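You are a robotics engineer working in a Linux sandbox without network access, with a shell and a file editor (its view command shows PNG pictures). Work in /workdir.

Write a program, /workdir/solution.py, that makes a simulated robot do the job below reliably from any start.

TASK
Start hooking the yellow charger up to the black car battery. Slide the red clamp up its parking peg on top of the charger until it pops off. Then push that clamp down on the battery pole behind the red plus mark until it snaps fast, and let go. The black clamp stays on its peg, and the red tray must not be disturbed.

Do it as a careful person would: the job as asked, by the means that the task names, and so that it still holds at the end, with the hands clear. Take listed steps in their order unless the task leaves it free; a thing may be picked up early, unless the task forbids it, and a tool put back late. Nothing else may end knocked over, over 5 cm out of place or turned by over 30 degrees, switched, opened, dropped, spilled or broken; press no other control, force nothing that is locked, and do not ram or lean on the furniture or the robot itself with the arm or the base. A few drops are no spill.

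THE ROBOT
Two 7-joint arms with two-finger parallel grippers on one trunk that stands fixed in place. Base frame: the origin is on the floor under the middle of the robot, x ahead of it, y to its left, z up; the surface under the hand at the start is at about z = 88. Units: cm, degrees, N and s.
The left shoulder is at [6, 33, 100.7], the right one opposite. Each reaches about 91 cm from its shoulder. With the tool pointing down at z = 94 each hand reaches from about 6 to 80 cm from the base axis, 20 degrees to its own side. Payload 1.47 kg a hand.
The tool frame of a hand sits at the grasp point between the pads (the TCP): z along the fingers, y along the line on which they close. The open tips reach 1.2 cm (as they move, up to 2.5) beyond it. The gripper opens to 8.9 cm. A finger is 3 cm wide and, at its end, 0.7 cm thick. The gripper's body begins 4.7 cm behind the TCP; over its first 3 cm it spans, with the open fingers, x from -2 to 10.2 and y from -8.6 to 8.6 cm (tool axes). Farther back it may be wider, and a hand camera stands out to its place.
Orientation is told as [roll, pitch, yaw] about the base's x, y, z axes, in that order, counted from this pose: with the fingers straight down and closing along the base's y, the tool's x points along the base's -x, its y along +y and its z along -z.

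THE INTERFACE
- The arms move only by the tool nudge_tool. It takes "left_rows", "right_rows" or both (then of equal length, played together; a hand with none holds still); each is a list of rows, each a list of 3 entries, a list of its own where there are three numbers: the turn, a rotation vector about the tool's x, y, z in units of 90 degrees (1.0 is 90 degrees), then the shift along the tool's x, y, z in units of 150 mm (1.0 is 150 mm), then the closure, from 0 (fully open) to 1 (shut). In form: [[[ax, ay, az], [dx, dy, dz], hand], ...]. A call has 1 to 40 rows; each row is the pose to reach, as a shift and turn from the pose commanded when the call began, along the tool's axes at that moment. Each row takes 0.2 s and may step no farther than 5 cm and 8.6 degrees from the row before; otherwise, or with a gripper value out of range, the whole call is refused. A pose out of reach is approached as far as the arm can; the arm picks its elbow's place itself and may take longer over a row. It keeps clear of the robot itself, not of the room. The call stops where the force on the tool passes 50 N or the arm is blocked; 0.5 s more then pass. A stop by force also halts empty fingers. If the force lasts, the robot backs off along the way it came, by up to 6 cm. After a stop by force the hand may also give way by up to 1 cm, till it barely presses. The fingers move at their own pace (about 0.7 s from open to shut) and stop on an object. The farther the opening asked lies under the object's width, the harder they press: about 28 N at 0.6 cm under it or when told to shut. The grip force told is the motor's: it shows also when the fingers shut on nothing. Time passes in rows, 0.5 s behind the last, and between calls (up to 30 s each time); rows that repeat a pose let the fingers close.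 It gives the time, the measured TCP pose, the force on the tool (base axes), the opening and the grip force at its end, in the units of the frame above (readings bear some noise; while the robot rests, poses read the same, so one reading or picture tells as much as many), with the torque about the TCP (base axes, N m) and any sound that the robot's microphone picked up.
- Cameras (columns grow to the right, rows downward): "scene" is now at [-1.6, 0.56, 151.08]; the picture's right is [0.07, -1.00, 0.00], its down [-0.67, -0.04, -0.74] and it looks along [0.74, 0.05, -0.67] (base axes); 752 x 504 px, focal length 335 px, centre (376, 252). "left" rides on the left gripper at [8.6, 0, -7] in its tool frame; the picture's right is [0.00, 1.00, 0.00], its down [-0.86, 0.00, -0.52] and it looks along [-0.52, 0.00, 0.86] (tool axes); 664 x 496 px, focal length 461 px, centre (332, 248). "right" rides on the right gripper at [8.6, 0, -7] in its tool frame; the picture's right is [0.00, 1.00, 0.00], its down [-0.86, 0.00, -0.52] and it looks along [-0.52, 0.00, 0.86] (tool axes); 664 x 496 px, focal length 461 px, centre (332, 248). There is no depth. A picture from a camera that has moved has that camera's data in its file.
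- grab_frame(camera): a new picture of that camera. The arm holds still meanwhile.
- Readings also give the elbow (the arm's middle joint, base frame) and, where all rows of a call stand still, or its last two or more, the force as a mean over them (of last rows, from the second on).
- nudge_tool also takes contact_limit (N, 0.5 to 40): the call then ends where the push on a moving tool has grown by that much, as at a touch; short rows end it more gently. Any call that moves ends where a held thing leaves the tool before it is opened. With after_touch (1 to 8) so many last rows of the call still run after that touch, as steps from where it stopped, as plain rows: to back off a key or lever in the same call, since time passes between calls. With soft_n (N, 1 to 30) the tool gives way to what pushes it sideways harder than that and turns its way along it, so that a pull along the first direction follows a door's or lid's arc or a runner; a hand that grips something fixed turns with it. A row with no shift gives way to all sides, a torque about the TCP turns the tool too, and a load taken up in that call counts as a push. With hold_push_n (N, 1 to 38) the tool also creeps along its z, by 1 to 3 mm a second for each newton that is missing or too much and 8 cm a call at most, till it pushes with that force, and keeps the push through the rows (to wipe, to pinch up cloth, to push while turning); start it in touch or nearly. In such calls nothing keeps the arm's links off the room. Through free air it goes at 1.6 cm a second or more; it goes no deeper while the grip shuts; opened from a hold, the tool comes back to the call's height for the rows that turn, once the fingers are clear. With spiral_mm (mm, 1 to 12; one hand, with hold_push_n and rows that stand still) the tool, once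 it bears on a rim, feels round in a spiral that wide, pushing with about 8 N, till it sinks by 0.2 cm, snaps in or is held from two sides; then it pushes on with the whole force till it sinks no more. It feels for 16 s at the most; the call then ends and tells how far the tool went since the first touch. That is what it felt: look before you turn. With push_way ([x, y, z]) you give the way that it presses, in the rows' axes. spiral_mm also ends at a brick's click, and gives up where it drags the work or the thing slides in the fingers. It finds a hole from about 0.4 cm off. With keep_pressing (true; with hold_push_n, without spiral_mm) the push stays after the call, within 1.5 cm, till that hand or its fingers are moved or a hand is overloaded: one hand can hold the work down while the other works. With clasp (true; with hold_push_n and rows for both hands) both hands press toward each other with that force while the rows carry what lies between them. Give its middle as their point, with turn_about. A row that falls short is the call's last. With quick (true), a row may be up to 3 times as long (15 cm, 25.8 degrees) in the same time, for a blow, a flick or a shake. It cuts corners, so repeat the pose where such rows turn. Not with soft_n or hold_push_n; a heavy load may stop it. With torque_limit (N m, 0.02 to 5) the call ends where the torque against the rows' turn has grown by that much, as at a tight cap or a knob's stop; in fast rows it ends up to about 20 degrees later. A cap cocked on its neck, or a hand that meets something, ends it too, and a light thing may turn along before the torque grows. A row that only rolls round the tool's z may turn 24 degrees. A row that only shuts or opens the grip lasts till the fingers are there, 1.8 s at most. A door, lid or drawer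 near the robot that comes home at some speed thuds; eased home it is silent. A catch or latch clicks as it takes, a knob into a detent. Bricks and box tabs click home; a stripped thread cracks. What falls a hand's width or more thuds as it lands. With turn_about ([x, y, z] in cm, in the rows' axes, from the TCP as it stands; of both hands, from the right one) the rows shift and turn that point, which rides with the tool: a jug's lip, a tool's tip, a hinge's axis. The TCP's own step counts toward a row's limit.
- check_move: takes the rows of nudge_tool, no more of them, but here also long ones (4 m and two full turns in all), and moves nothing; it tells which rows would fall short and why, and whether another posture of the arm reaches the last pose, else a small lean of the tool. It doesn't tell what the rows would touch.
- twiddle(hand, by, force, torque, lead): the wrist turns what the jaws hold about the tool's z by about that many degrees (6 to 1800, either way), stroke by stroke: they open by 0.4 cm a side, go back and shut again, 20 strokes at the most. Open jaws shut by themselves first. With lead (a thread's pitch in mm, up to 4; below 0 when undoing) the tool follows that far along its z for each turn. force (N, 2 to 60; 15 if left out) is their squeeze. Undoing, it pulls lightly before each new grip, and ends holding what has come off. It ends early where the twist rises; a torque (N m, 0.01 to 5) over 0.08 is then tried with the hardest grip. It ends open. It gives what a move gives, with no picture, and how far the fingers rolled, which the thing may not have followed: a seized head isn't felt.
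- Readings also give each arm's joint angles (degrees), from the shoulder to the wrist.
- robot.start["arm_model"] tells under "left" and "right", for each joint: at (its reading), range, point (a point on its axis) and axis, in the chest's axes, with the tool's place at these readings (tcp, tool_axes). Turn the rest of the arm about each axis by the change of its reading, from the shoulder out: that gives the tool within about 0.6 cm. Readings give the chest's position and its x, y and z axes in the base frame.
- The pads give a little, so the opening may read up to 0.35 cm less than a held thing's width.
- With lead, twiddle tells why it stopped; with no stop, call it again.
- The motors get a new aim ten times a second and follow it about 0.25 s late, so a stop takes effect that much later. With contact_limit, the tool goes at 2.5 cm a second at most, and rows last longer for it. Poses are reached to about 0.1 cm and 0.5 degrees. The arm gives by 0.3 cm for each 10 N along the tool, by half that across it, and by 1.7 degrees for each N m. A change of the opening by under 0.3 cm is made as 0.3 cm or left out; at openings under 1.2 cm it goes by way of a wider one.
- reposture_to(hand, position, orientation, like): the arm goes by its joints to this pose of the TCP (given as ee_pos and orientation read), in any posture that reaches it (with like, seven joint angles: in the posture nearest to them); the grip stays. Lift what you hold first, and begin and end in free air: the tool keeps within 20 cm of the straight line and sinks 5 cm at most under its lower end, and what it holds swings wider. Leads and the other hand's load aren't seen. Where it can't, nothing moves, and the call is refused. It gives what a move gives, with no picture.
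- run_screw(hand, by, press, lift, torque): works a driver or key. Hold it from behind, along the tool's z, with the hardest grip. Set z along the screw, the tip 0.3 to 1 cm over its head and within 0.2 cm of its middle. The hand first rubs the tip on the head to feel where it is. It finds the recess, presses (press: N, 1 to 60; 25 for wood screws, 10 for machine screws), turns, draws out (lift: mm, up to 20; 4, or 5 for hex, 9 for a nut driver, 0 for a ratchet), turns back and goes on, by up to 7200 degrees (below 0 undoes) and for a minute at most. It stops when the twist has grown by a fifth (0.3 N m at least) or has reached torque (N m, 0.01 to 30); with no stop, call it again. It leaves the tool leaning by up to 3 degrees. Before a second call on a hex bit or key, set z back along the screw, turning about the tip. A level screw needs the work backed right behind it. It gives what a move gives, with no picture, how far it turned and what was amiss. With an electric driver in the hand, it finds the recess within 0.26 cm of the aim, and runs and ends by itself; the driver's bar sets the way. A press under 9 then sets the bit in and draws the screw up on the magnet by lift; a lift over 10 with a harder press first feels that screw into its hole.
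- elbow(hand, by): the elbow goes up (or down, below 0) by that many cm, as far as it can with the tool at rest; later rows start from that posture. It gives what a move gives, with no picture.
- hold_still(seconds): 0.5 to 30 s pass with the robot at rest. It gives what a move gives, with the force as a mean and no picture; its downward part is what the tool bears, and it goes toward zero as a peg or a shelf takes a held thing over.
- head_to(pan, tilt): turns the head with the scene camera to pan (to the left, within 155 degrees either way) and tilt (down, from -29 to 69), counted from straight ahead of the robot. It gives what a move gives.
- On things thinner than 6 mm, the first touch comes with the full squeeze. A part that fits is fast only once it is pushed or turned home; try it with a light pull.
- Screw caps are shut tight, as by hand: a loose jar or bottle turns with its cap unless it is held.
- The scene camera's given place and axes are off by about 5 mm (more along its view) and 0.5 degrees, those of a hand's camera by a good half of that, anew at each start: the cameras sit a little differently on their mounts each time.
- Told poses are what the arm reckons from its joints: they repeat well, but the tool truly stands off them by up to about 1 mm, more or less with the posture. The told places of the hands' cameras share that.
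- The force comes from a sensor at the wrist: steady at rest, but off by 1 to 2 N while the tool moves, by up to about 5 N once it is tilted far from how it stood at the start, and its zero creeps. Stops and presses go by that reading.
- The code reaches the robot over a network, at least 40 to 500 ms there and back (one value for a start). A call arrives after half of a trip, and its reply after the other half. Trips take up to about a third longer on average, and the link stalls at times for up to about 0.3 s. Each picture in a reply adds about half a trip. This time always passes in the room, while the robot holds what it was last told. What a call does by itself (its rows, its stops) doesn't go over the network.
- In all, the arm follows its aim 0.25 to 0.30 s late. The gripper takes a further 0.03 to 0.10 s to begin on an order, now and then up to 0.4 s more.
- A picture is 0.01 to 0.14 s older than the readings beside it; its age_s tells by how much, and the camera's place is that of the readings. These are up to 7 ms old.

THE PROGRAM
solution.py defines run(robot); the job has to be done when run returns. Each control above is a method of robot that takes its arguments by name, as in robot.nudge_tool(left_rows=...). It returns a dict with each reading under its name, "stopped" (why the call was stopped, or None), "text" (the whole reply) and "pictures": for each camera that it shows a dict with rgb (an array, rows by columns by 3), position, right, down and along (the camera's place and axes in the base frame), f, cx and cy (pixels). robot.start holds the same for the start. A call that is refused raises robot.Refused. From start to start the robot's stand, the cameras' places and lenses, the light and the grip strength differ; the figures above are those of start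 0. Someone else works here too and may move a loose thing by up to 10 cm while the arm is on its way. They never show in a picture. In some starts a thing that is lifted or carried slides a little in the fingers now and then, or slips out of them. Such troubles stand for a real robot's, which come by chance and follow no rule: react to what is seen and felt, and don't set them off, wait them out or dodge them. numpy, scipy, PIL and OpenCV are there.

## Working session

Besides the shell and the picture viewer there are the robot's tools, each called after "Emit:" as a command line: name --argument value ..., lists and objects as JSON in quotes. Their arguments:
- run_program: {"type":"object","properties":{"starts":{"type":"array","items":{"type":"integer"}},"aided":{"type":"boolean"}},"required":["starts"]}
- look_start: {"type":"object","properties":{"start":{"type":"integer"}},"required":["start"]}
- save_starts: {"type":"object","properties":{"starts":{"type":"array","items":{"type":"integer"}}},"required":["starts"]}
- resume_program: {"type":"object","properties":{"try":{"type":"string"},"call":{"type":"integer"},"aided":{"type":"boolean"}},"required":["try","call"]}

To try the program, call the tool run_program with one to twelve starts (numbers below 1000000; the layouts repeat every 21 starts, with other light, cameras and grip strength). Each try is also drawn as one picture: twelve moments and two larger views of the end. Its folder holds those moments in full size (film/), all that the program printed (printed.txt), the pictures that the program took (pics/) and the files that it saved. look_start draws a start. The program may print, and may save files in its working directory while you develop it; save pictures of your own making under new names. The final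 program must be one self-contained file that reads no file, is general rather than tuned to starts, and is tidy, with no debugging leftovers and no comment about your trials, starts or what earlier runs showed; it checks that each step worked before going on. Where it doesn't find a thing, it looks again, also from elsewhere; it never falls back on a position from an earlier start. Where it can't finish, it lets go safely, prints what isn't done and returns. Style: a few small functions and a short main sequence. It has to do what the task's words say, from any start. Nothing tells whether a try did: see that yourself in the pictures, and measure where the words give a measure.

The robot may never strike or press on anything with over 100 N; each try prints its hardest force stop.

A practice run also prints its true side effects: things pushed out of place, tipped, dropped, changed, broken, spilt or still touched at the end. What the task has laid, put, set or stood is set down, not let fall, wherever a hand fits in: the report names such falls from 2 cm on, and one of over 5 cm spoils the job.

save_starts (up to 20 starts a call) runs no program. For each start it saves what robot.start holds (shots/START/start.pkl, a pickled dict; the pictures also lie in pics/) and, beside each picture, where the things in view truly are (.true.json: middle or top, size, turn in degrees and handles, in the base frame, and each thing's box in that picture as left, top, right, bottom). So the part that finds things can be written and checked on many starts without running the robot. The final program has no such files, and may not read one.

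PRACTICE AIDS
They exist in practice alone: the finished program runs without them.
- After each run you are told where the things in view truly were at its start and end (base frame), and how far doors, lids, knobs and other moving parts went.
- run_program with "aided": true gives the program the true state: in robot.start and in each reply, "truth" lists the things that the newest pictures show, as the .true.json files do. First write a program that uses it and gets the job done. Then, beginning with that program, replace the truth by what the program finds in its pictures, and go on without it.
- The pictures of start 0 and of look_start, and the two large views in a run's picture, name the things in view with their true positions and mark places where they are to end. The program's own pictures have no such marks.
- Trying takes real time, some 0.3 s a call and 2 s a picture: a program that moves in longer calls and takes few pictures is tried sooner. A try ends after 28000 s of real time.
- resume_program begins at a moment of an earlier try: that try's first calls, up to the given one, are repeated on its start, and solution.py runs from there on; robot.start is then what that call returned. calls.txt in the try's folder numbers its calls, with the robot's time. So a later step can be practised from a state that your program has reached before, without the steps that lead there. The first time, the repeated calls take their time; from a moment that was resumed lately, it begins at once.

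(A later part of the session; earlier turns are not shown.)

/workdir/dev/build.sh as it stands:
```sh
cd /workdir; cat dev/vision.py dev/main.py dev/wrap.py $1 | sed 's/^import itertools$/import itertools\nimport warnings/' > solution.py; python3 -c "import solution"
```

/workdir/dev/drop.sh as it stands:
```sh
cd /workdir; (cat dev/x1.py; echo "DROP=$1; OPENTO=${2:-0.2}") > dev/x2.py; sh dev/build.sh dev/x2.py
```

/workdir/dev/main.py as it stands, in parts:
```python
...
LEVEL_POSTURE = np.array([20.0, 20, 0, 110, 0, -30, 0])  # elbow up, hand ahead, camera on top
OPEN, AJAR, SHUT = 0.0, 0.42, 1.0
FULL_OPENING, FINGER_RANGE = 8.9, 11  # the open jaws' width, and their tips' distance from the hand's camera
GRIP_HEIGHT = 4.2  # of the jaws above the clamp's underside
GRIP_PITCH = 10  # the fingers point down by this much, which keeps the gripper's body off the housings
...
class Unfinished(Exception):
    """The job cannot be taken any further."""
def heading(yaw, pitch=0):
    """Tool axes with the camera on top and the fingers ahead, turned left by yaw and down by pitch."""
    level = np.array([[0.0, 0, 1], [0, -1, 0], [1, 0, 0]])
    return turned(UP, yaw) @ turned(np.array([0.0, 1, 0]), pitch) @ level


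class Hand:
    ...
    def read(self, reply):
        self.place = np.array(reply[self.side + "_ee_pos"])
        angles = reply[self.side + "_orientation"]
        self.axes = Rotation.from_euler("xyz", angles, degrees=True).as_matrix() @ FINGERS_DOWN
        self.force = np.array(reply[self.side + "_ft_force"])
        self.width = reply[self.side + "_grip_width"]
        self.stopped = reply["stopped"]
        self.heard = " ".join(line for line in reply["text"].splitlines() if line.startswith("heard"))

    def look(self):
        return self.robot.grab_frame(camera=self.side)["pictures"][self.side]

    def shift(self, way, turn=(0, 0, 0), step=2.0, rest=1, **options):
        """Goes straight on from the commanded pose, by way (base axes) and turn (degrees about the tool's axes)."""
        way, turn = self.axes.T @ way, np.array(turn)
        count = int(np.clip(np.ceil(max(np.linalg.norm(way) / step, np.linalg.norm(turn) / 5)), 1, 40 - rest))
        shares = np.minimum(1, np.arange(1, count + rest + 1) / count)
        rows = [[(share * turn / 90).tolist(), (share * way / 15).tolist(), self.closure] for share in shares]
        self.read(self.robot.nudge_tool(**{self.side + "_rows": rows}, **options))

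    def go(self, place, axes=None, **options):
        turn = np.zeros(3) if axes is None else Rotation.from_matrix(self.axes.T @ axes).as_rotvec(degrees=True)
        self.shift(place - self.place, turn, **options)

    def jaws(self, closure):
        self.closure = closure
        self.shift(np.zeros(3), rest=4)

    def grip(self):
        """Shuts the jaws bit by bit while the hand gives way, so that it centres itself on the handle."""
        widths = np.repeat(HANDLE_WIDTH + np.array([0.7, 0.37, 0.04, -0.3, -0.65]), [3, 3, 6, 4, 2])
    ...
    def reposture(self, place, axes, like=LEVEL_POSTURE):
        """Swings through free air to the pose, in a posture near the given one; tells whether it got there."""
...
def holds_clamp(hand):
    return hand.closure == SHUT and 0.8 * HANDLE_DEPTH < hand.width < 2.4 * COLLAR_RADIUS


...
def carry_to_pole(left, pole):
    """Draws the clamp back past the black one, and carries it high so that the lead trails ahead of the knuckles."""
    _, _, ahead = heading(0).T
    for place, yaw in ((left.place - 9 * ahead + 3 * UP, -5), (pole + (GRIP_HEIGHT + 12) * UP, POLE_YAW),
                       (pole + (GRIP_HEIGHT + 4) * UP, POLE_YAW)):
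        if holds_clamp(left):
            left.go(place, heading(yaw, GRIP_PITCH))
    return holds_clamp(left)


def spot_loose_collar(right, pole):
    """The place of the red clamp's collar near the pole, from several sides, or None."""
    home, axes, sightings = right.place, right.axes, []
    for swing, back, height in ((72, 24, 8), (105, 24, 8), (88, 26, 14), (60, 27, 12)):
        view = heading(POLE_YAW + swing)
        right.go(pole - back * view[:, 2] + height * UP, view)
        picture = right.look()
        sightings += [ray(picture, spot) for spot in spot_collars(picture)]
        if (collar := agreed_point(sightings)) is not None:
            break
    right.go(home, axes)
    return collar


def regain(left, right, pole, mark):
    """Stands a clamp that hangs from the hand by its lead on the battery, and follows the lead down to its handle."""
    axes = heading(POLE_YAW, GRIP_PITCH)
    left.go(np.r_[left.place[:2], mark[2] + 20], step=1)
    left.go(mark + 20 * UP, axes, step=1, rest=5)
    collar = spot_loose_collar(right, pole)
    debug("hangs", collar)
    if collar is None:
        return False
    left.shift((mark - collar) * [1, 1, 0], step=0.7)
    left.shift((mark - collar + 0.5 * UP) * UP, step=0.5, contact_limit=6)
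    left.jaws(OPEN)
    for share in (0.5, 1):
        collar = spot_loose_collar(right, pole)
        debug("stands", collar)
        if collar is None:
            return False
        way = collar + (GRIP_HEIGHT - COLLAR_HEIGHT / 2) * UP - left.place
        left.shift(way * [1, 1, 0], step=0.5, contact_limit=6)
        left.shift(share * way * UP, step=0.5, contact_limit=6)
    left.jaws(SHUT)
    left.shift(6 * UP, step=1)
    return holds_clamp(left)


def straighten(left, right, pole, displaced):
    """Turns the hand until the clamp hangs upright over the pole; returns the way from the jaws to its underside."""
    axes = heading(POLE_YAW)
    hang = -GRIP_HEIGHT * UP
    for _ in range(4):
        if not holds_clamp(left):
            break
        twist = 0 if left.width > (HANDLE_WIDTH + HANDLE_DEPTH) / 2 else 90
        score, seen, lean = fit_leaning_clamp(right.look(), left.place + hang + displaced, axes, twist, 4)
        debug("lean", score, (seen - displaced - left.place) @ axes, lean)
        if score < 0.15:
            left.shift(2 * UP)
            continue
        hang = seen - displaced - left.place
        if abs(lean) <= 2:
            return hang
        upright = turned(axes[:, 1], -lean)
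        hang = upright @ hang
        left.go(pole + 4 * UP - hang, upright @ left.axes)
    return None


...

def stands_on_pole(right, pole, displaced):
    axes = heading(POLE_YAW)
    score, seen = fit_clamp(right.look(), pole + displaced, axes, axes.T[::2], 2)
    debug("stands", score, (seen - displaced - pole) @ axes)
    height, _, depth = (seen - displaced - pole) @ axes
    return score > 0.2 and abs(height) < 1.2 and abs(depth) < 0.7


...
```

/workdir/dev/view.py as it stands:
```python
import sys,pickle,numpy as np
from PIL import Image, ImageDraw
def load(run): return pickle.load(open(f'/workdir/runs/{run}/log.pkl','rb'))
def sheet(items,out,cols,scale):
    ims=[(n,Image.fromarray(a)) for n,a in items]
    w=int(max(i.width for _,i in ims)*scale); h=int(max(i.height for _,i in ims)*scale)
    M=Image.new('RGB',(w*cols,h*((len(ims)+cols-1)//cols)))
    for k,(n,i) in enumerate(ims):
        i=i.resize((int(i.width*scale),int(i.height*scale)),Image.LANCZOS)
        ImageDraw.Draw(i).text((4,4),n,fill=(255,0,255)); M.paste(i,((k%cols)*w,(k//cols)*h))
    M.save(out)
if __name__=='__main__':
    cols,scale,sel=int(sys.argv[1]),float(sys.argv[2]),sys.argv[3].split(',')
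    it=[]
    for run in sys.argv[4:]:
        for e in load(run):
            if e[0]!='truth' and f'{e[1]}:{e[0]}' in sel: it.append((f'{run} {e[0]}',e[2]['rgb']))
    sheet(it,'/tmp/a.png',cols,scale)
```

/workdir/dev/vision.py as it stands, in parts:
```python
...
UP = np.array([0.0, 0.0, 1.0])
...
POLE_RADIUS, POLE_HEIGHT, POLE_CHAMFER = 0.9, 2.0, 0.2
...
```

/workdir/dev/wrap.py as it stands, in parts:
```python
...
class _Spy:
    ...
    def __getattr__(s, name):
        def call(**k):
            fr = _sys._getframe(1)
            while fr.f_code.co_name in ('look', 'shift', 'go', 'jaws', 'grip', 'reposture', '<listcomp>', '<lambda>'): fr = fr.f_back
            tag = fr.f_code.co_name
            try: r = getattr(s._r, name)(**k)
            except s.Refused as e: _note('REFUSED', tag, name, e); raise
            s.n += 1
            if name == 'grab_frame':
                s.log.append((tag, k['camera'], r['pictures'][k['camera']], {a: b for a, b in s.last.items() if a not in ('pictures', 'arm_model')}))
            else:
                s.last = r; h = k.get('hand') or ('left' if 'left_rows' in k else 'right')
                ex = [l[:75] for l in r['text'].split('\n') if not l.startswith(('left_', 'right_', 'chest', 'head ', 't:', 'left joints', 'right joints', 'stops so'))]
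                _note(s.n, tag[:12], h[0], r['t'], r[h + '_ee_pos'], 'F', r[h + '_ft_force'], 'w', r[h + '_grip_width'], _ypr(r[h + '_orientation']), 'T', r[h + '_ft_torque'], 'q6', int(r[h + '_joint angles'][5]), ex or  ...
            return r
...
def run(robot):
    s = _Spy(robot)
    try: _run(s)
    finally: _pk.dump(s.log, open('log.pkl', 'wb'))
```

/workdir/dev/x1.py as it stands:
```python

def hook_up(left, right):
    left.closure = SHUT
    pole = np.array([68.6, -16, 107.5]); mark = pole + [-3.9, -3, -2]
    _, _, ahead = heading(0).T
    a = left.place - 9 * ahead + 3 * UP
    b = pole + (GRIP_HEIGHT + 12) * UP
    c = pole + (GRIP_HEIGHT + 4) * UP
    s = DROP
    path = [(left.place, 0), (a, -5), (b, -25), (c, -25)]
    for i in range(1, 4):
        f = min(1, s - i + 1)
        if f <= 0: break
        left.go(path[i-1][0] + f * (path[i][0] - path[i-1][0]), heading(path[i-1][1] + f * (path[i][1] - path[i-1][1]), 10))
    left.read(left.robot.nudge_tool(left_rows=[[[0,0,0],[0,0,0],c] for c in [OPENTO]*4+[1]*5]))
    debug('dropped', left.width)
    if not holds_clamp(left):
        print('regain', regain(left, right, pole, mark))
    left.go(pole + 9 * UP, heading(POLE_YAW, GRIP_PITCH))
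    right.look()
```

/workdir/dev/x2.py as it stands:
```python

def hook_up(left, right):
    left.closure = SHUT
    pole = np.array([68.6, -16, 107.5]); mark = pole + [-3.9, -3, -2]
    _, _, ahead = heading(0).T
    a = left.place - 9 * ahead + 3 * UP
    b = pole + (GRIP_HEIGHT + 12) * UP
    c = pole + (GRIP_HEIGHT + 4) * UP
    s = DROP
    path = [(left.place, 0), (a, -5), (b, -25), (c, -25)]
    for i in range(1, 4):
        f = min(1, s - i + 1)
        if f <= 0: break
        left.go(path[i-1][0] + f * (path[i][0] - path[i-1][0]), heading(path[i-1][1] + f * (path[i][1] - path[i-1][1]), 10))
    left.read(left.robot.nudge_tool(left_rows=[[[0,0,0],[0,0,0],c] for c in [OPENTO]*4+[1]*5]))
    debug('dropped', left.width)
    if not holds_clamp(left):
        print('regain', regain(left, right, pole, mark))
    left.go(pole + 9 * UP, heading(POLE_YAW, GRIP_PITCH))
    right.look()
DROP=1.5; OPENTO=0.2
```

View /tmp/a.png

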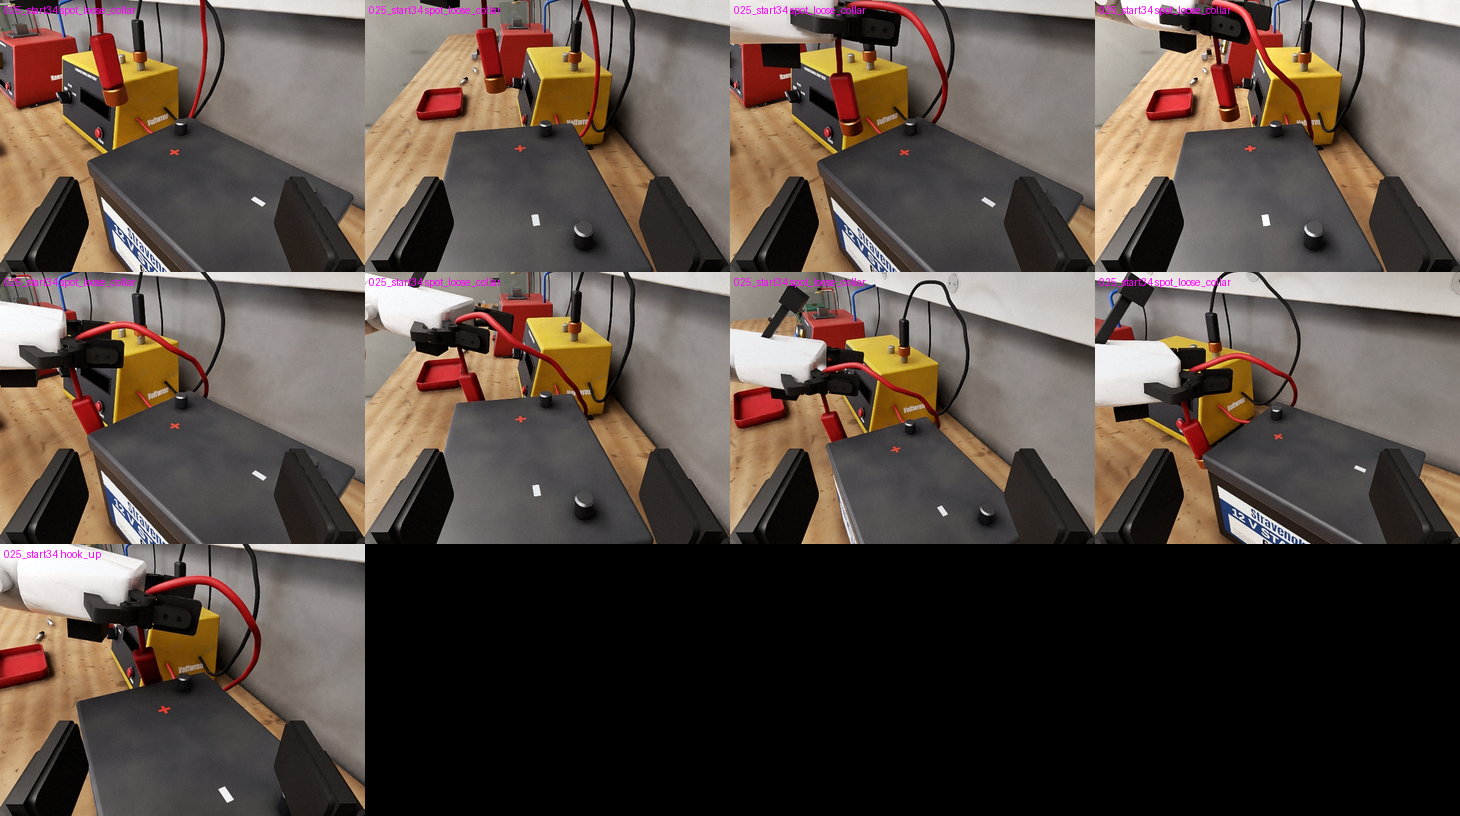

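```bash
cd /workdir; grep regain runs/025_start34/log.txt | cut -c1-8,70-260; grep -A1 "^[45] " runs/025_start34/calls.txt | head -3
```

```text
4 regain.0, 9.8, -0.3] T [0.02, -0.05, 0.02] q6 -27 
5 regain1.8, 9.7, -0.3] T [0.0, -0.05, -0.01] q6 -44 ['left hand out of reach, approached as far as the arm can: row 15 (row 15: t']
11 regai1.8, 9.7, -0.3] T [0.0, -0.06, -0.04] q6 -44 ['left hand out of reach, approached as far as the arm can: row 1 (row 1: the']
12 regai21.8, 9.7, -0.3] T [0.0, -0.03, -0.08] q6 -39 
13 regai21.7, 9.7, 0.1] T [0.03, -0.02, -0.08] q6 -39 
19 regai1.7, 9.7, 0.1] T [0.02, -0.06, -0.01] q6 -39 
20 regai1.7, 9.7, 0.1] T [0.01, -0.05, -0.09] q6 -43 
4 8.9 s grab_frame
5 11.3 s reposture_to
6 11.5 s grab_frame
```

```bash
cd /workdir; sed -i 's/l\[:75\]/l[:260]/' dev/wrap.py; sed -i "s/'q6', int(r\[h + '_joint angles'\]\[5\])/'q', [int(q) for q in r[h + '_joint angles']]/" dev/wrap.py; sh dev/drop.sh 1.5; python3 - <<'EOF'
import pickle
st=pickle.load(open('shots/5/start.pkl','rb')); print(st['arm_model']['left']['range'])
EOF
```

```text
[[-175.0, 175.0], [-116.0, 118.0], [-175.0, 175.0], [-3.0, 181.0], [-175.0, 175.0], [-95.0, 178.0], [-175.0, 175.0]]
```

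Emit:
resume_program --try "016_start34" --call 23

```text
start 34: the program ran to its end; ended at 96 s after 31 calls; force stops 0; side effects: booster plus lead is still touched; picture: runs/026_start34/film.png
truly, at the start (base frame, cm): battery plus pole middle [68.6, -16.0, 106.5], turned -90.0 degrees; minus clamp middle [79.6, 9.0, 113.3], turned -90.0 degrees; parts tray middle [42.6, 37.0, 89.5], turned -86.0 degrees
truly, at the end (base frame, cm): plus clamp peg middle [79.6, 17.0, 108.0], turned -90.0 degrees; battery plus pole middle [68.6, -16.0, 106.5], turned -90.0 degrees; minus clamp middle [79.6, 9.0, 113.3], turned -90.0 degrees; parts tray middle [42.6, 37.0, 89.5], turned -86.0 degrees; plus lead middle [72.4, -14.3, 107.3]; plus clamp middle [64.8, -12.3, 107.3], turned -15.0 degrees; minus lead middle [82.1, -3.1, 112.9]; load test key middle [67.7, 11.0, 94.2], slid to -0.0 (shut 0.0, open 0.4); spray can middle [80.4, -19.8, 157.7], turned -91.0 degrees; spray can middle [80.8, -11.2, 157.7], turned -92.0 degrees; spray can middle [80.4, -28.4, 157.7], turned -90.0 degrees; spray can middle [80.6, -3.1, 157.7], turned -93.0 degrees
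truly, parts that move: charger mode switch turns from 0 (shut) to 120 (open) degrees: 0 at the start, 0 to 0 on the way, 0 at the end; load test key slides from 0 (shut) to 4 (open) mm: -0 at the start, -0 to -0 on the way, -0 at the end
regain False
The red clamp is fast on the plus pole.
```

```bash
cd /workdir; grep -v spot_loose runs/026_start34/log.txt | sed 's/ F .* q / /' | head -8
```

```text
1 hook_up l 45.4 [70.6, 17.03, 121.56] [29, 8, -2, 107, 55, -25, -48] 
2 hook_up l 48.2 [69.59, 0.52, 122.69] [44, 20, -3, 84, 82, -24, -75] 
3 hook_up l 51.7 [69.59, 0.49, 122.7] [44, 20, -3, 84, 82, -24, -75] 
# dropped 0.0
4 regain l 53.1 [69.57, 0.53, 125.46] [39, 22, 1, 71, 102, -26, -100] 
5 regain l 56.9 [66.59, -11.51, 125.44] [39, 46, 32, 31, 100, -43, -125] ['left hand out of reach, approached as far as the arm can: row 14 (row 14: the arm is stretched; short by 1.0 cm and 0.0 degrees)']
# hangs [ 62.21  -9.35 111.77]
11 regain l 63.9 [66.65, -11.62, 125.26] [40, 46, 32, 30, 100, -43, -126] ['left hand out of reach, approached as far as the arm can: row 1 (row 1: the arm is stretched; short by 0.6 cm and 0.0 degrees)']
```

```bash
cd /workdir; grep -l "out of reach" runs/0{07,15,16,18,24}_*/log.txt | wc -l; grep "out of reach" runs/0{07,15,16,18,24}_*/log.txt | cut -c1-75; grep -h carry_to runs/007_*/log.txt | sed 's/ F .* w / /' | cut -c1-120; for r in runs/0{15,16,24}_*; do grep carry_to $r/log.txt | sed -n 2p | sed 's/.*l [0-9.]* \(\[[^]]*\]\).*q6/\1/'; done | sort | awk '{printf "%s ", $0} NR%4==0 {print ""}'
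```

```text
0
22 carry_to_pol l 44.1 [76.4, 17.13, 121.11] 2.55 [31, 18, -9, 95, 53, -20, -45] 
23 carry_to_pol l 48.5 [74.02, -16.36, 123.46] 2.55 [66, 56, -60, 52, 59, 11, -13] 
24 carry_to_pol l 50.6 [74.05, -16.3, 115.43] 2.55 [66, 56, -48, 59, 70, 0, -30] 
22 carry_to_pol l 44.6 [71.06, 17.11, 121.34] 2.56 [30, 9, -4, 107, 55, -24, -48] 
23 carry_to_pol l 50.2 [68.91, -16.17, 123.41] 2.56 [76, 43, -53, 72, 42, 0, -7] 
24 carry_to_pol l 52.1 [68.8, -16.1, 115.53] 2.56 [70, 41, -38, 80, 40, -14, -12] 
22 carry_to_pol l 42.5 [71.31, 12.39, 121.16] 2.57 [35, 14, -3, 98, 68, -28, -59] 
23 carry_to_pol l 48.1 [69.26, -21.24, 123.25] 2.57 [74, 56, -64, 56, 47, 10, 1] 
24 carry_to_pol l 50.0 [69.12, -21.07, 115.29] 2.57 [76, 57, -56, 66, 53, -1, -8] 
22 carry_to_pol l 44.2 [70.85, 16.85, 121.68] 2.56 [31, 8, -5, 106, 56, -25, -49] 
23 carry_to_pol l 49.8 [68.65, -15.98, 124.19] 2.56 [77, 43, -56, 72, 46, 2, -10] 
24 carry_to_pol l 51.9 [68.57, -15.98, 116.16] 2.56 [72, 42, -40, 80, 46, -12, -16] 
[68.12, -20.84, 123.83] 10  [68.17, -20.78, 124.3] 9  [68.2, -15.83, 124.06] 0  [68.22, -16.1, 123.78] 0  
[68.37, -15.86, 123.98] 0  [68.44, -15.95, 123.42] 0  [68.48, -16.09, 123.69] 0  [68.49, -15.97, 124.14] 0  
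[68.49, -20.96, 123.78] 10  [68.58, -15.84, 124.06] 0  [68.6, -15.93, 123.64] 0  [68.61, -21.02, 123.75] 8  
[68.65, -16.23, 123.53] 0  [68.81, -16.03, 123.96] 1  [68.81, -16.08, 123.41] -1  [68.81, -20.99, 123.21] 10  
[68.87, -16.14, 123.3] 0  [68.93, -20.96, 122.99] 8  [69.0, -16.17, 123.0] -1  [69.26, -16.28, 123.7] 2  
[73.04, -15.85, 124.17] 10  [73.19, -15.93, 123.43] 9  [73.26, -15.86, 124.15] 9  [73.28, -15.99, 123.8] 11  
[73.29, -15.78, 123.98] 9  [73.33, -15.87, 123.87] 9  [73.38, -15.77, 123.69] 10  [73.54, -15.9, 123.62] 11  
[73.55, -15.88, 123.97] 10  [73.55, -16.12, 123.95] 10  [73.62, -15.9, 124.06] 10  [73.79, -16.07, 123.67] 10  
[73.83, -15.97, 123.46] 9  [73.88, -16.07, 123.6] 11  [74.26, -16.1, 123.47] 10  
```

```bash
cd /workdir; python3 - <<'EOF'
s=open('dev/main.py').read()
s=s.replace('''        self.stopped = reply["stopped"]
''','''        self.stopped, self.short = reply["stopped"], "out of reach" in reply["text"]
''')
s=s.replace('''    def go(self, place, axes=None, **options):
        turn = np.zeros(3) if axes is None else Rotation.from_matrix(self.axes.T @ axes).as_rotvec(degrees=True)
        self.shift(place - self.place, turn, **options)
''','''    def go(self, place, axes=None, **options):
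        """Goes straight to the pose, with the elbow raised if the arm falls short."""
        axes = self.axes if axes is None else axes
        for rise in (0, 15, 15):
            if rise:
                self.read(self.robot.elbow(hand=self.side, by=rise))
            self.shift(place - self.place, Rotation.from_matrix(self.axes.T @ axes).as_rotvec(degrees=True), **options)
            if not self.short:
                return
''')
s=s.replace('''    left.shift((mark - collar) * [1, 1, 0], step=0.7)
''','''    left.go(left.place + (mark - collar) * [1, 1, 0], step=0.7)
''')
open('dev/main.py','w').write(s)
EOF
sh dev/drop.sh 1.5
```

```text
(no output)
```

Emit:
resume_program --try "016_start34" --call 23

```text
start 34: the program ran to its end; ended at 104 s after 39 calls; force stops 0; side effects: booster plus lead is still touched; picture: runs/027_start34/film.png
truly, at the start (base frame, cm): battery plus pole middle [68.6, -16.0, 106.5], turned -90.0 degrees; minus clamp middle [79.6, 9.0, 113.3], turned -90.0 degrees; parts tray middle [42.6, 37.0, 89.5], turned -86.0 degrees
truly, at the end (base frame, cm): plus clamp peg middle [79.6, 17.0, 108.0], turned -90.0 degrees; battery plus pole middle [68.6, -16.0, 106.5], turned -90.0 degrees; minus clamp middle [79.6, 9.0, 113.3], turned -90.0 degrees; parts tray middle [42.6, 37.0, 89.5], turned -86.0 degrees; plus lead middle [72.4, -14.3, 107.3]; plus clamp middle [64.9, -12.2, 107.4], turned -15.0 degrees; minus lead middle [82.1, -3.1, 112.9]; load test key middle [67.7, 11.0, 94.2], slid to -0.0 (shut 0.0, open 0.4); spray can middle [80.4, -19.8, 157.7], turned -91.0 degrees; spray can middle [80.8, -11.2, 157.7], turned -92.0 degrees; spray can middle [80.4, -28.4, 157.7], turned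 -90.0 degrees; spray can middle [80.6, -3.1, 157.7], turned -93.0 degrees
truly, parts that move: charger mode switch turns from 0 (shut) to 120 (open) degrees: 0 at the start, 0 to 0 on the way, 0 at the end; load test key slides from 0 (shut) to 4 (open) mm: -0 at the start, -0 to -0 on the way, -0 at the end
regain False
The red clamp is fast on the plus pole.
```

```bash
cd /workdir; grep -v spot_loose runs/027_start34/log.txt | sed 's/ \[[^]]*\] T .* q / /' | cut -c1-170 | tail -n +4;  python3 dev/view.py 4 0.55 right:spot_loose_collar,right:hook_up 027_start34
```

```text
# dropped 0.0
4 regain l 53.0 [69.68, 0.48, 125.48] F [0.1, 0.0, -1.3] w 0.0 [38, 23, 3, 69, 104, -27, -102] 
5 regain l 56.5 [66.49, -11.68, 125.39] F [0.2, -0.1, -1.5] w 0.0 [40, 46, 30, 30, 103, -43, -126] ['left hand out of reach, approached as far as the arm can: row 14 (row
6 regain l 57.5 [66.48, -11.74, 125.48] F [-0.1, 0.2, -0.9] w 0.0 [41, 47, 30, 28, 103, -43, -128] ['left hand out of reach, approached as far as the arm can: row 1']
7 regain l 58.5 [66.43, -11.89, 125.36] F [0.4, 0.3, -1.5] w 0.0 [40, 46, 31, 29, 101, -43, -126] ['left hand out of reach, approached as far as the arm can: row 1 (row 1
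8 regain l 59.5 [66.44, -11.89, 125.35] F [0.3, 0.2, -1.4] w 0.0 [40, 46, 31, 29, 101, -43, -126] ['left hand out of reach, approached as far as the arm can: row 1']
9 regain l 60.3 [66.29, -12.07, 125.36] F [-0.3, 0.1, -0.9] w 0.0 [41, 47, 32, 29, 100, -43, -126] ['left hand out of reach, approached as far as the arm can: row 1 (row 
# hangs [ 61.94 -10.03 111.71]
15 regain l 67.5 [66.31, -12.06, 125.34] F [0.4, 0.4, -1.1] w 0.0 [41, 47, 32, 28, 100, -44, -127] ['left hand out of reach, approached as far as the arm can: row 1 (row 
16 regain l 68.7 [66.31, -12.06, 125.34] F [0.4, 0.4, -1.0] w 0.0 [41, 47, 32, 28, 100, -44, -127] ['left hand out of reach, approached as far as the arm can: row 1']
17 regain l 69.5 [66.31, -12.06, 125.34] F [0.4, 0.5, -1.1] w 0.0 [41, 47, 32, 28, 100, -44, -127] ['left hand out of reach, approached as far as the arm can: row 1 (row 
18 regain l 70.8 [66.31, -12.06, 125.34] F [0.4, 0.4, -1.2] w 0.0 [41, 47, 32, 28, 100, -44, -127] ['left hand out of reach, approached as far as the arm can: row 1']
19 regain l 71.6 [66.35, -12.19, 125.22] F [0.2, 0.4, -1.1] w 0.0 [40, 47, 34, 30, 98, -44, -125] ['left hand out of reach, approached as far as the arm can: row 1 (row 1
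20 regain l 74.9 [66.42, -12.21, 119.5] F [0.2, 0.2, -0.5] w 0.0 [38, 34, 20, 67, 80, -36, -85] 
21 regain l 77.2 [66.39, -12.2, 119.49] F [0.4, 0.3, -1.2] w 8.87 [38, 34, 20, 68, 79, -35, -84] 
# stands [ 63.12  -7.2  104.8 ]
27 regain l 86.5 [63.06, -7.14, 119.49] F [-0.1, 0.3, -1.4] w 8.87 [31, 19, 22, 95, 65, -35, -63] 
28 regain l 89.8 [63.07, -7.21, 113.73] F [-0.1, 0.7, -0.8] w 8.87 [28, 22, 24, 103, 50, -40, -47] 
# stands None
38 hook_up l 103.5 [68.64, -15.99, 116.48] F [-0.1, 0.8, -1.3] w 8.83 [43, 44, 15, 53, 86, -31, -93] 
```

View /tmp/a.png

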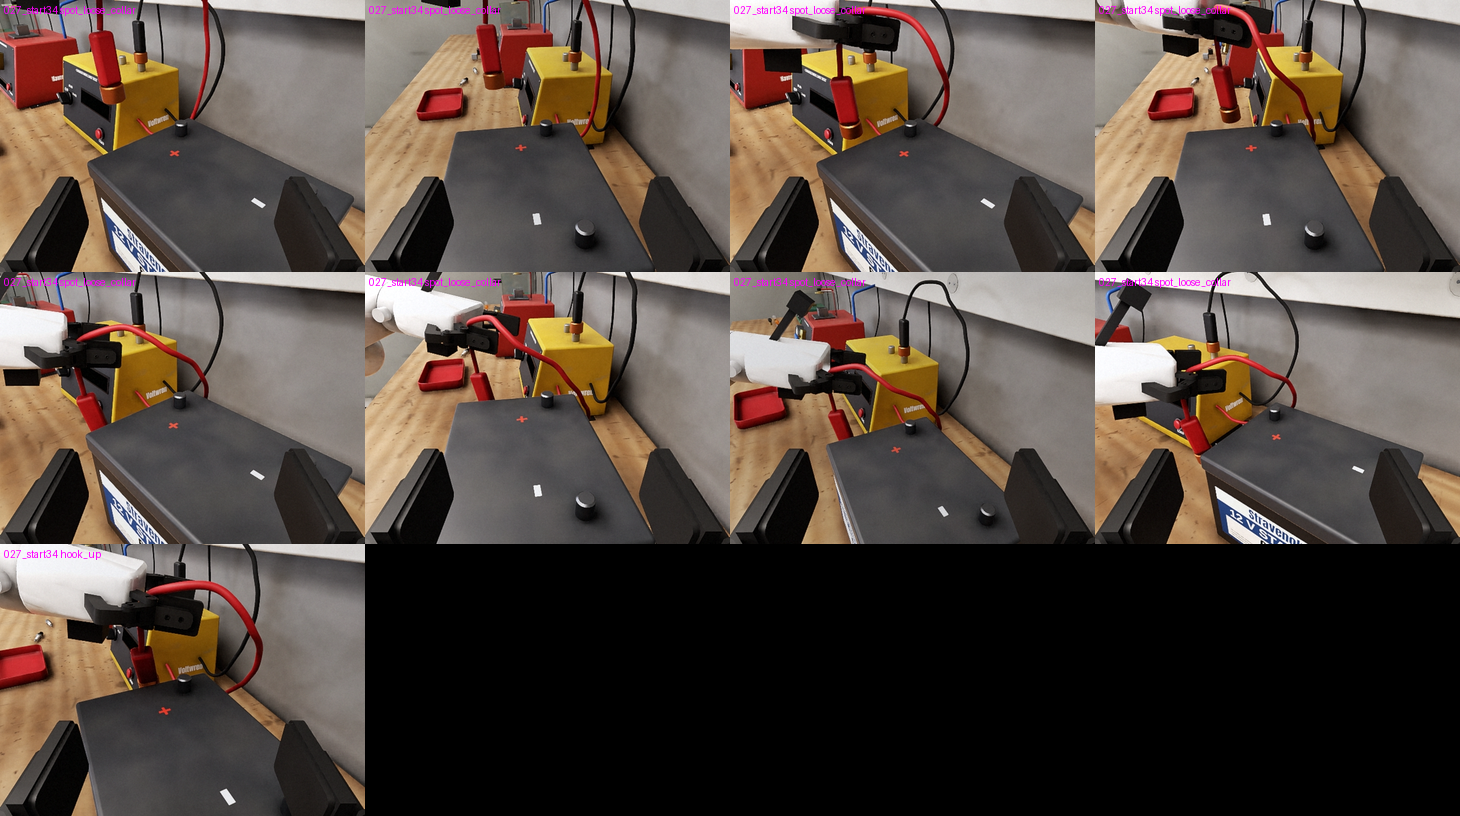

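```bash
cd /workdir; python3 - <<'EOF'
s=open('dev/main.py').read()
a=s.index("    def go(self"); b=s.index("    def jaws(self")
s=s[:a]+'''    def go(self, place, axes=None, **options):
        turn = np.zeros(3) if axes is None else Rotation.from_matrix(self.axes.T @ axes).as_rotvec(degrees=True)
        self.shift(place - self.place, turn, **options)

    def reach(self, place, axes, step=2.0):
        """Goes through free air to the pose, changing to a longer posture if the arm falls short."""
        self.go(place, axes, step=step)
        if self.short and not self.reposture(place, axes, FAR_POSTURE):
            raise Unfinished("the battery is out of reach")

'''+s[b:]
s=s.replace('''OPEN, AJAR, SHUT =''','''FAR_POSTURE = np.array([75.0, 50, -60, 60, 45, 5, -5])  # the left arm across the body
OPEN, AJAR, SHUT =''')
s=s.replace("            left.go(place, heading(yaw, GRIP_PITCH))","            left.reach(place, heading(yaw, GRIP_PITCH))")
s=s.replace('''    left.go(np.r_[left.place[:2], mark[2] + 20], step=1)
    left.go(mark + 20 * UP, axes, step=1, rest=5)
''','''    left.reach(np.r_[left.place[:2], mark[2] + 19], left.axes)
    left.reach(mark + 19 * UP, axes, step=1)
''')
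s=s.replace("left.go(left.place + (mark - collar) * [1, 1, 0], step=0.7)","left.reach(left.place + (mark - collar) * [1, 1, 0], axes, step=0.7)")
open('dev/main.py','w').write(s)
s=open('dev/wrap.py').read()
s=s.replace("'jaws', ","'jaws', 'reach', ")
open('dev/wrap.py','w').write(s)
EOF
sh dev/drop.sh 1.5
```

```text
(no output)
```

Emit:
resume_program --try "016_start34" --call 23

```text
start 34: the program ran to its end; ended at 58 s after 6 calls; force stops 0; side effects: booster plus lead is still touched; picture: runs/028_start34/film.png
truly, at the start (base frame, cm): battery plus pole middle [68.6, -16.0, 106.5], turned -90.0 degrees; minus clamp middle [79.6, 9.0, 113.3], turned -90.0 degrees; parts tray middle [42.6, 37.0, 89.5], turned -86.0 degrees
truly, at the end (base frame, cm): plus clamp peg middle [79.6, 17.0, 108.0], turned -90.0 degrees; battery plus pole middle [68.6, -16.0, 106.5], turned -90.0 degrees; minus clamp middle [79.6, 9.0, 113.3], turned -90.0 degrees; parts tray middle [42.6, 37.0, 89.5], turned -86.0 degrees; plus clamp middle [61.6, -11.1, 114.1], turned 3.0 degrees; plus lead middle [72.6, -10.3, 112.0]; minus lead middle [82.1, -3.1, 112.9]; spray can middle [80.8, -11.2, 157.7], turned -92.0 degrees; spray can middle [80.4, -19.8, 157.7], turned -91.0 degrees; spray can middle [80.6, -3.1, 157.7], turned -93.0 degrees; load test key middle [67.7, 11.0, 94.2], slid to -0.0 (shut 0.0, open 0.4); spray can middle [80.4, -28.4, 157.7], turned -90.0 degrees; spray can middle [80.4, 5.9, 157.7], turned -93.0 degrees; spray can middle [80.9, -37.3, 157.7], turned -86.0 degrees
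truly, parts that move: charger mode switch turns from 0 (shut) to 120 (open) degrees: 0 at the start, 0 to 0 on the way, 0 at the end; load test key slides from 0 (shut) to 4 (open) mm: -0 at the start, -0 to -0 on the way, -0 at the end
Not done: the battery is out of reach
```

```bash
cd /workdir; grep -v spot_loose runs/028_start34/log.txt | sed 's/ \[[^]]*\] T .* q / /' | cut -c1-150 | tail -n +4;  python3 dev/view.py 4 0.55 right:spot_loose_collar,right:hook_up 028_start34
```

```text
# dropped 0.0
4 regain l 52.6 [69.64, 0.49, 124.47] F [0.4, 0.2, -1.0] w 0.0 [42, 22, -1, 75, 98, -25, -93] 
5 regain l 57.5 [66.07, -13.29, 124.27] F [0.2, 0.3, -1.1] w 0.0 [39, 47, 37, 33, 93, -44, -122] ['left hand out of reach, approached as far as the ar
REFUSED regain reposture_to it found no way there; nothing movedTraceback (most recent call last):
  File "/workdir/dev/view.py", line 18, in <module>
    sheet(it,'/tmp/a.png',cols,scale)
    ~~~~~^^^^^^^^^^^^^^^^^^^^^^^^^^^^
  File "/workdir/dev/view.py", line 6, in sheet
    w=int(max(i.width for _,i in ims)*scale); h=int(max(i.height for _,i in ims)*scale)
          ~~~^^^^^^^^^^^^^^^^^^^^^^^^
ValueError: max() iterable argument is empty
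```

View /tmp/a.png

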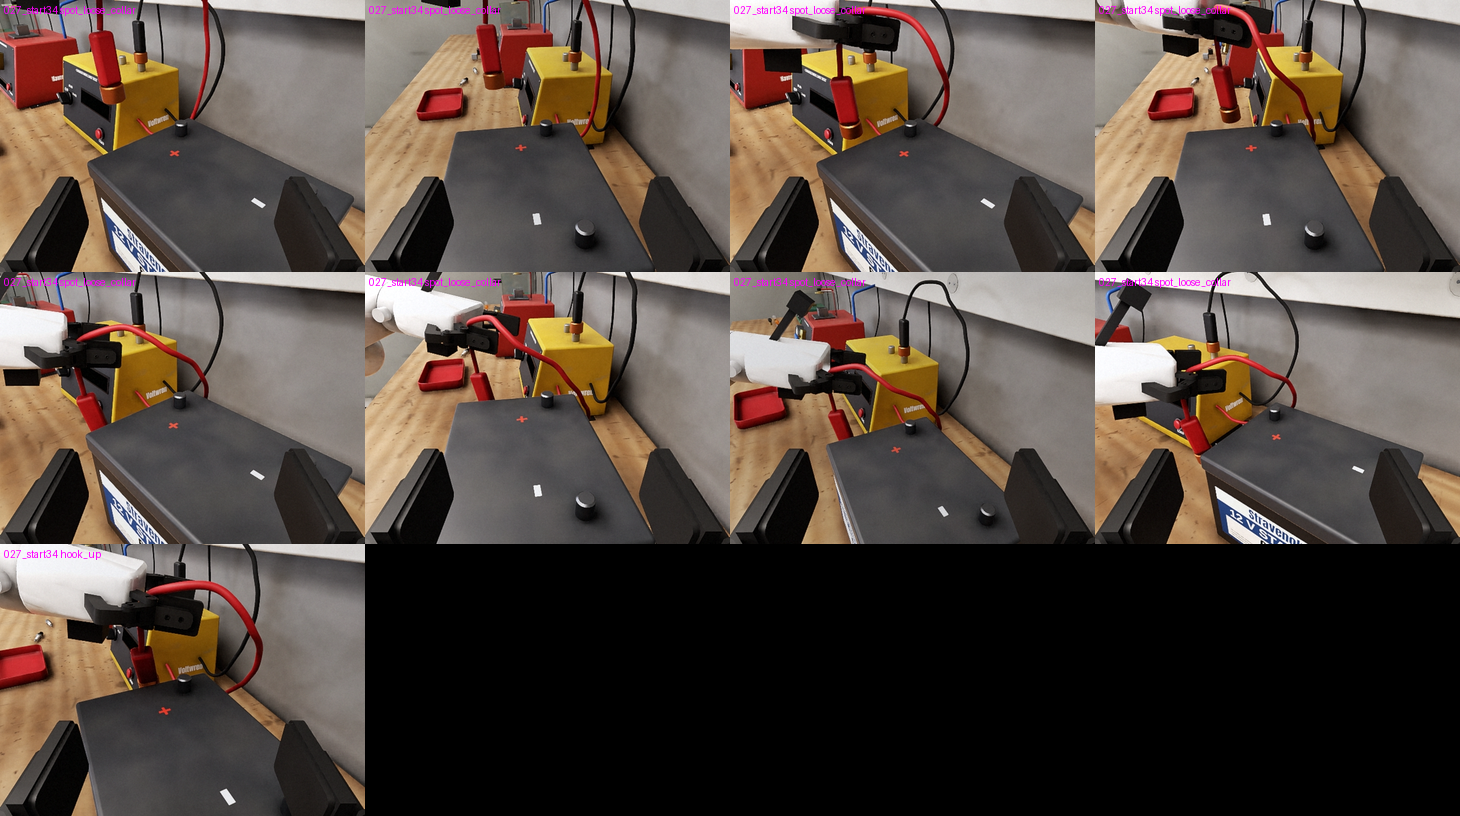

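```bash
cd /workdir; python3 - <<'EOF'
s=open('dev/main.py').read()
a=s.index("    def reach(self"); b=s.index("    def jaws(self")
s=s[:a]+s[b:]
s=s.replace('''FAR_POSTURE = np.array([75.0, 50, -60, 60, 45, 5, -5])  # the left arm across the body
''','')
s=s.replace('''self.stopped, self.short = reply["stopped"], "out of reach" in reply["text"]''','''self.stopped = reply["stopped"]''')
s=s.replace("left.reach(place, heading(yaw, GRIP_PITCH))","left.go(place, heading(yaw, GRIP_PITCH))")
a=s.index("def spot_loose_collar"); b=s.index("def straighten(")
s=s[:a]+s[b:]
s=s.replace('''def stands_on_pole(''','''def set_aside(left, peg):
    """Stands the clamp, held or hanging from the hand by its lead, on the charger beside its peg, and backs off."""
    up, side, ahead = heading(0).T
    spot = peg - 6 * side - 2 * ahead - POLE_HEIGHT * up
    left.go(np.r_[left.place[:2], spot[2] + 18])
    left.go(spot - 7 * ahead + 18 * up, heading(0, GRIP_PITCH), step=1.2)
    left.go(spot + 18 * up, step=1, rest=5)
    if holds_clamp(left):
        left.go(spot + (GRIP_HEIGHT - 1) * up, step=0.5, contact_limit=3)
    else:
        left.go(spot + 13 * up, step=0.5, contact_limit=5)
        left.jaws(OPEN)
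        left.go(spot + 10.5 * up, step=0.5, contact_limit=5)
    left.jaws(OPEN)
    left.shift(-16 * ahead, step=0.5, contact_limit=5)


def stands_on_pole(''')
open('dev/main.py','w').write(s)
s=open('dev/x1.py').read()
a=s.index("    if not holds_clamp(left):")
s=s[:a]+'''    set_aside(left, np.array([79.6, 17, 109]))
    left.shift(-5 * ahead + 2 * UP)
    left.look(); right.look()
'''
open('dev/x1.py','w').write(s)
s=open('dev/wrap.py').read()
s=s.replace("""    finally: _pk""","""    finally: _pk""")
open('dev/wrap.py','w').write(s)
EOF
sh dev/drop.sh 1.5
```

```text
(no output)
```

Emit:
resume_program --try "016_start34" --call 23

```text
start 34: the program ran to its end; ended at 80 s after 14 calls; force stops 0; side effects: booster plus lead is still touched; picture: runs/029_start34/film.png
truly, at the start (base frame, cm): battery plus pole middle [68.6, -16.0, 106.5], turned -90.0 degrees; minus clamp middle [79.6, 9.0, 113.3], turned -90.0 degrees; parts tray middle [42.6, 37.0, 89.5], turned -86.0 degrees
truly, at the end (base frame, cm): plus clamp peg middle [79.6, 17.0, 108.0], turned -90.0 degrees; battery plus pole middle [68.6, -16.0, 106.5], turned -90.0 degrees; minus clamp middle [79.6, 9.0, 113.3], turned -90.0 degrees; parts tray middle [42.6, 37.0, 89.5], turned -86.0 degrees; plus clamp middle [53.7, 21.1, 109.1], turned -39.0 degrees; plus lead middle [64.4, 6.7, 112.0]; charger mode switch middle [68.0, 29.0, 97.5], turned to 0.0 degrees (shut 0.0, open 120.0); load test key middle [67.7, 11.0, 94.2], slid to -0.0 (shut 0.0, open 0.4); minus lead middle [82.1, -3.1, 112.9]; spark plug box middle [77.4, 22.5, 151.5], turned -91.0 degrees; spark plug box middle [77.6, 27.6, 151.5], turned -90.0 degrees; spark plug box middle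 [83.5, 22.5, 151.5], turned -93.0 degrees; spark plug box middle [83.6, 27.5, 151.5], turned -93.0 degrees; spark plug box middle [83.8, 32.4, 151.5], turned -87.0 degrees; spark plug box middle [77.7, 42.7, 151.5], turned -91.0 degrees; ignition key middle [60.1, 58.0, 94.8], slid to -0.0 (shut 0.0, open 0.4)
truly, parts that move: charger mode switch turns from 0 (shut) to 120 (open) degrees: 0 at the start, 0 to 0 on the way, 0 at the end; load test key slides from 0 (shut) to 4 (open) mm: -0 at the start, -0 to -0 on the way, -0 at the end; ignition key slides from 0 (shut) to 4 (open) mm: -0 at the start, -0 to -0 on the way, -0 at the end
The red clamp is fast on the plus pole.
```

```bash
cd /workdir; sh dev/drop.sh 2.0
```

```text
(no output)
```

Emit:
resume_program --try "016_start34" --call 23

```text
start 34: the program ran to its end; ended at 84 s after 14 calls; force stops 0; side effects: none; picture: runs/030_start34/film.png
truly, at the start (base frame, cm): battery plus pole middle [68.6, -16.0, 106.5], turned -90.0 degrees; minus clamp middle [79.6, 9.0, 113.3], turned -90.0 degrees; parts tray middle [42.6, 37.0, 89.5], turned -86.0 degrees
truly, at the end (base frame, cm): plus clamp peg middle [79.6, 17.0, 108.0], turned -90.0 degrees; battery plus pole middle [68.6, -16.0, 106.5], turned -90.0 degrees; minus clamp middle [79.6, 9.0, 113.3], turned -90.0 degrees; parts tray middle [42.6, 37.0, 89.5], turned -86.0 degrees; plus clamp middle [74.3, 20.4, 111.2], turned -78.0 degrees; charger mode switch middle [68.0, 29.0, 97.5], turned to 0.0 degrees (shut 0.0, open 120.0); plus lead middle [73.5, 3.6, 112.0]; load test key middle [67.7, 11.0, 94.2], slid to -0.0 (shut 0.0, open 0.4); minus lead middle [82.1, -3.1, 112.9]; spark plug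 box middle [77.4, 22.5, 151.5], turned -91.0 degrees; spark plug box middle [77.6, 27.6, 151.5], turned -90.0 degrees; spark plug box middle [83.5, 22.5, 151.5], turned -93.0 degrees; spark plug box middle [83.6, 27.5, 151.5], turned -93.0 degrees; spark plug box middle [83.8, 32.4, 151.5], turned -87.0 degrees; spark plug box middle [77.7, 42.7, 151.5], turned -91.0 degrees; ignition key middle [60.1, 58.0, 94.8], slid to -0.0 (shut 0.0, open 0.4)
truly, parts that move: charger mode switch turns from 0 (shut) to 120 (open) degrees: 0 at the start, 0 to 0 on the way, 0 at the end; load test key slides from 0 (shut) to 4 (open) mm: -0 at the start, -0 to -0 on the way, -0 at the end; ignition key slides from 0 (shut) to 4 (open) mm: -0 at the start, -0 to -0 on the way, -0 at the end
The red clamp is fast on the plus pole.
```

```bash
cd /workdir; grep -h dropped runs/029_start34/log.txt runs/030_start34/log.txt; ls runs/029_start34/film | head -20
```

```text
# dropped 0.0
# dropped 0.0
00_39s.png
01_45s.png
02_45s.png
03_52s.png
04_58s.png
05_58s.png
06_65s.png
07_65s.png
08_71s.png
09_78s.png
10_78s.png
11_80s.png
```

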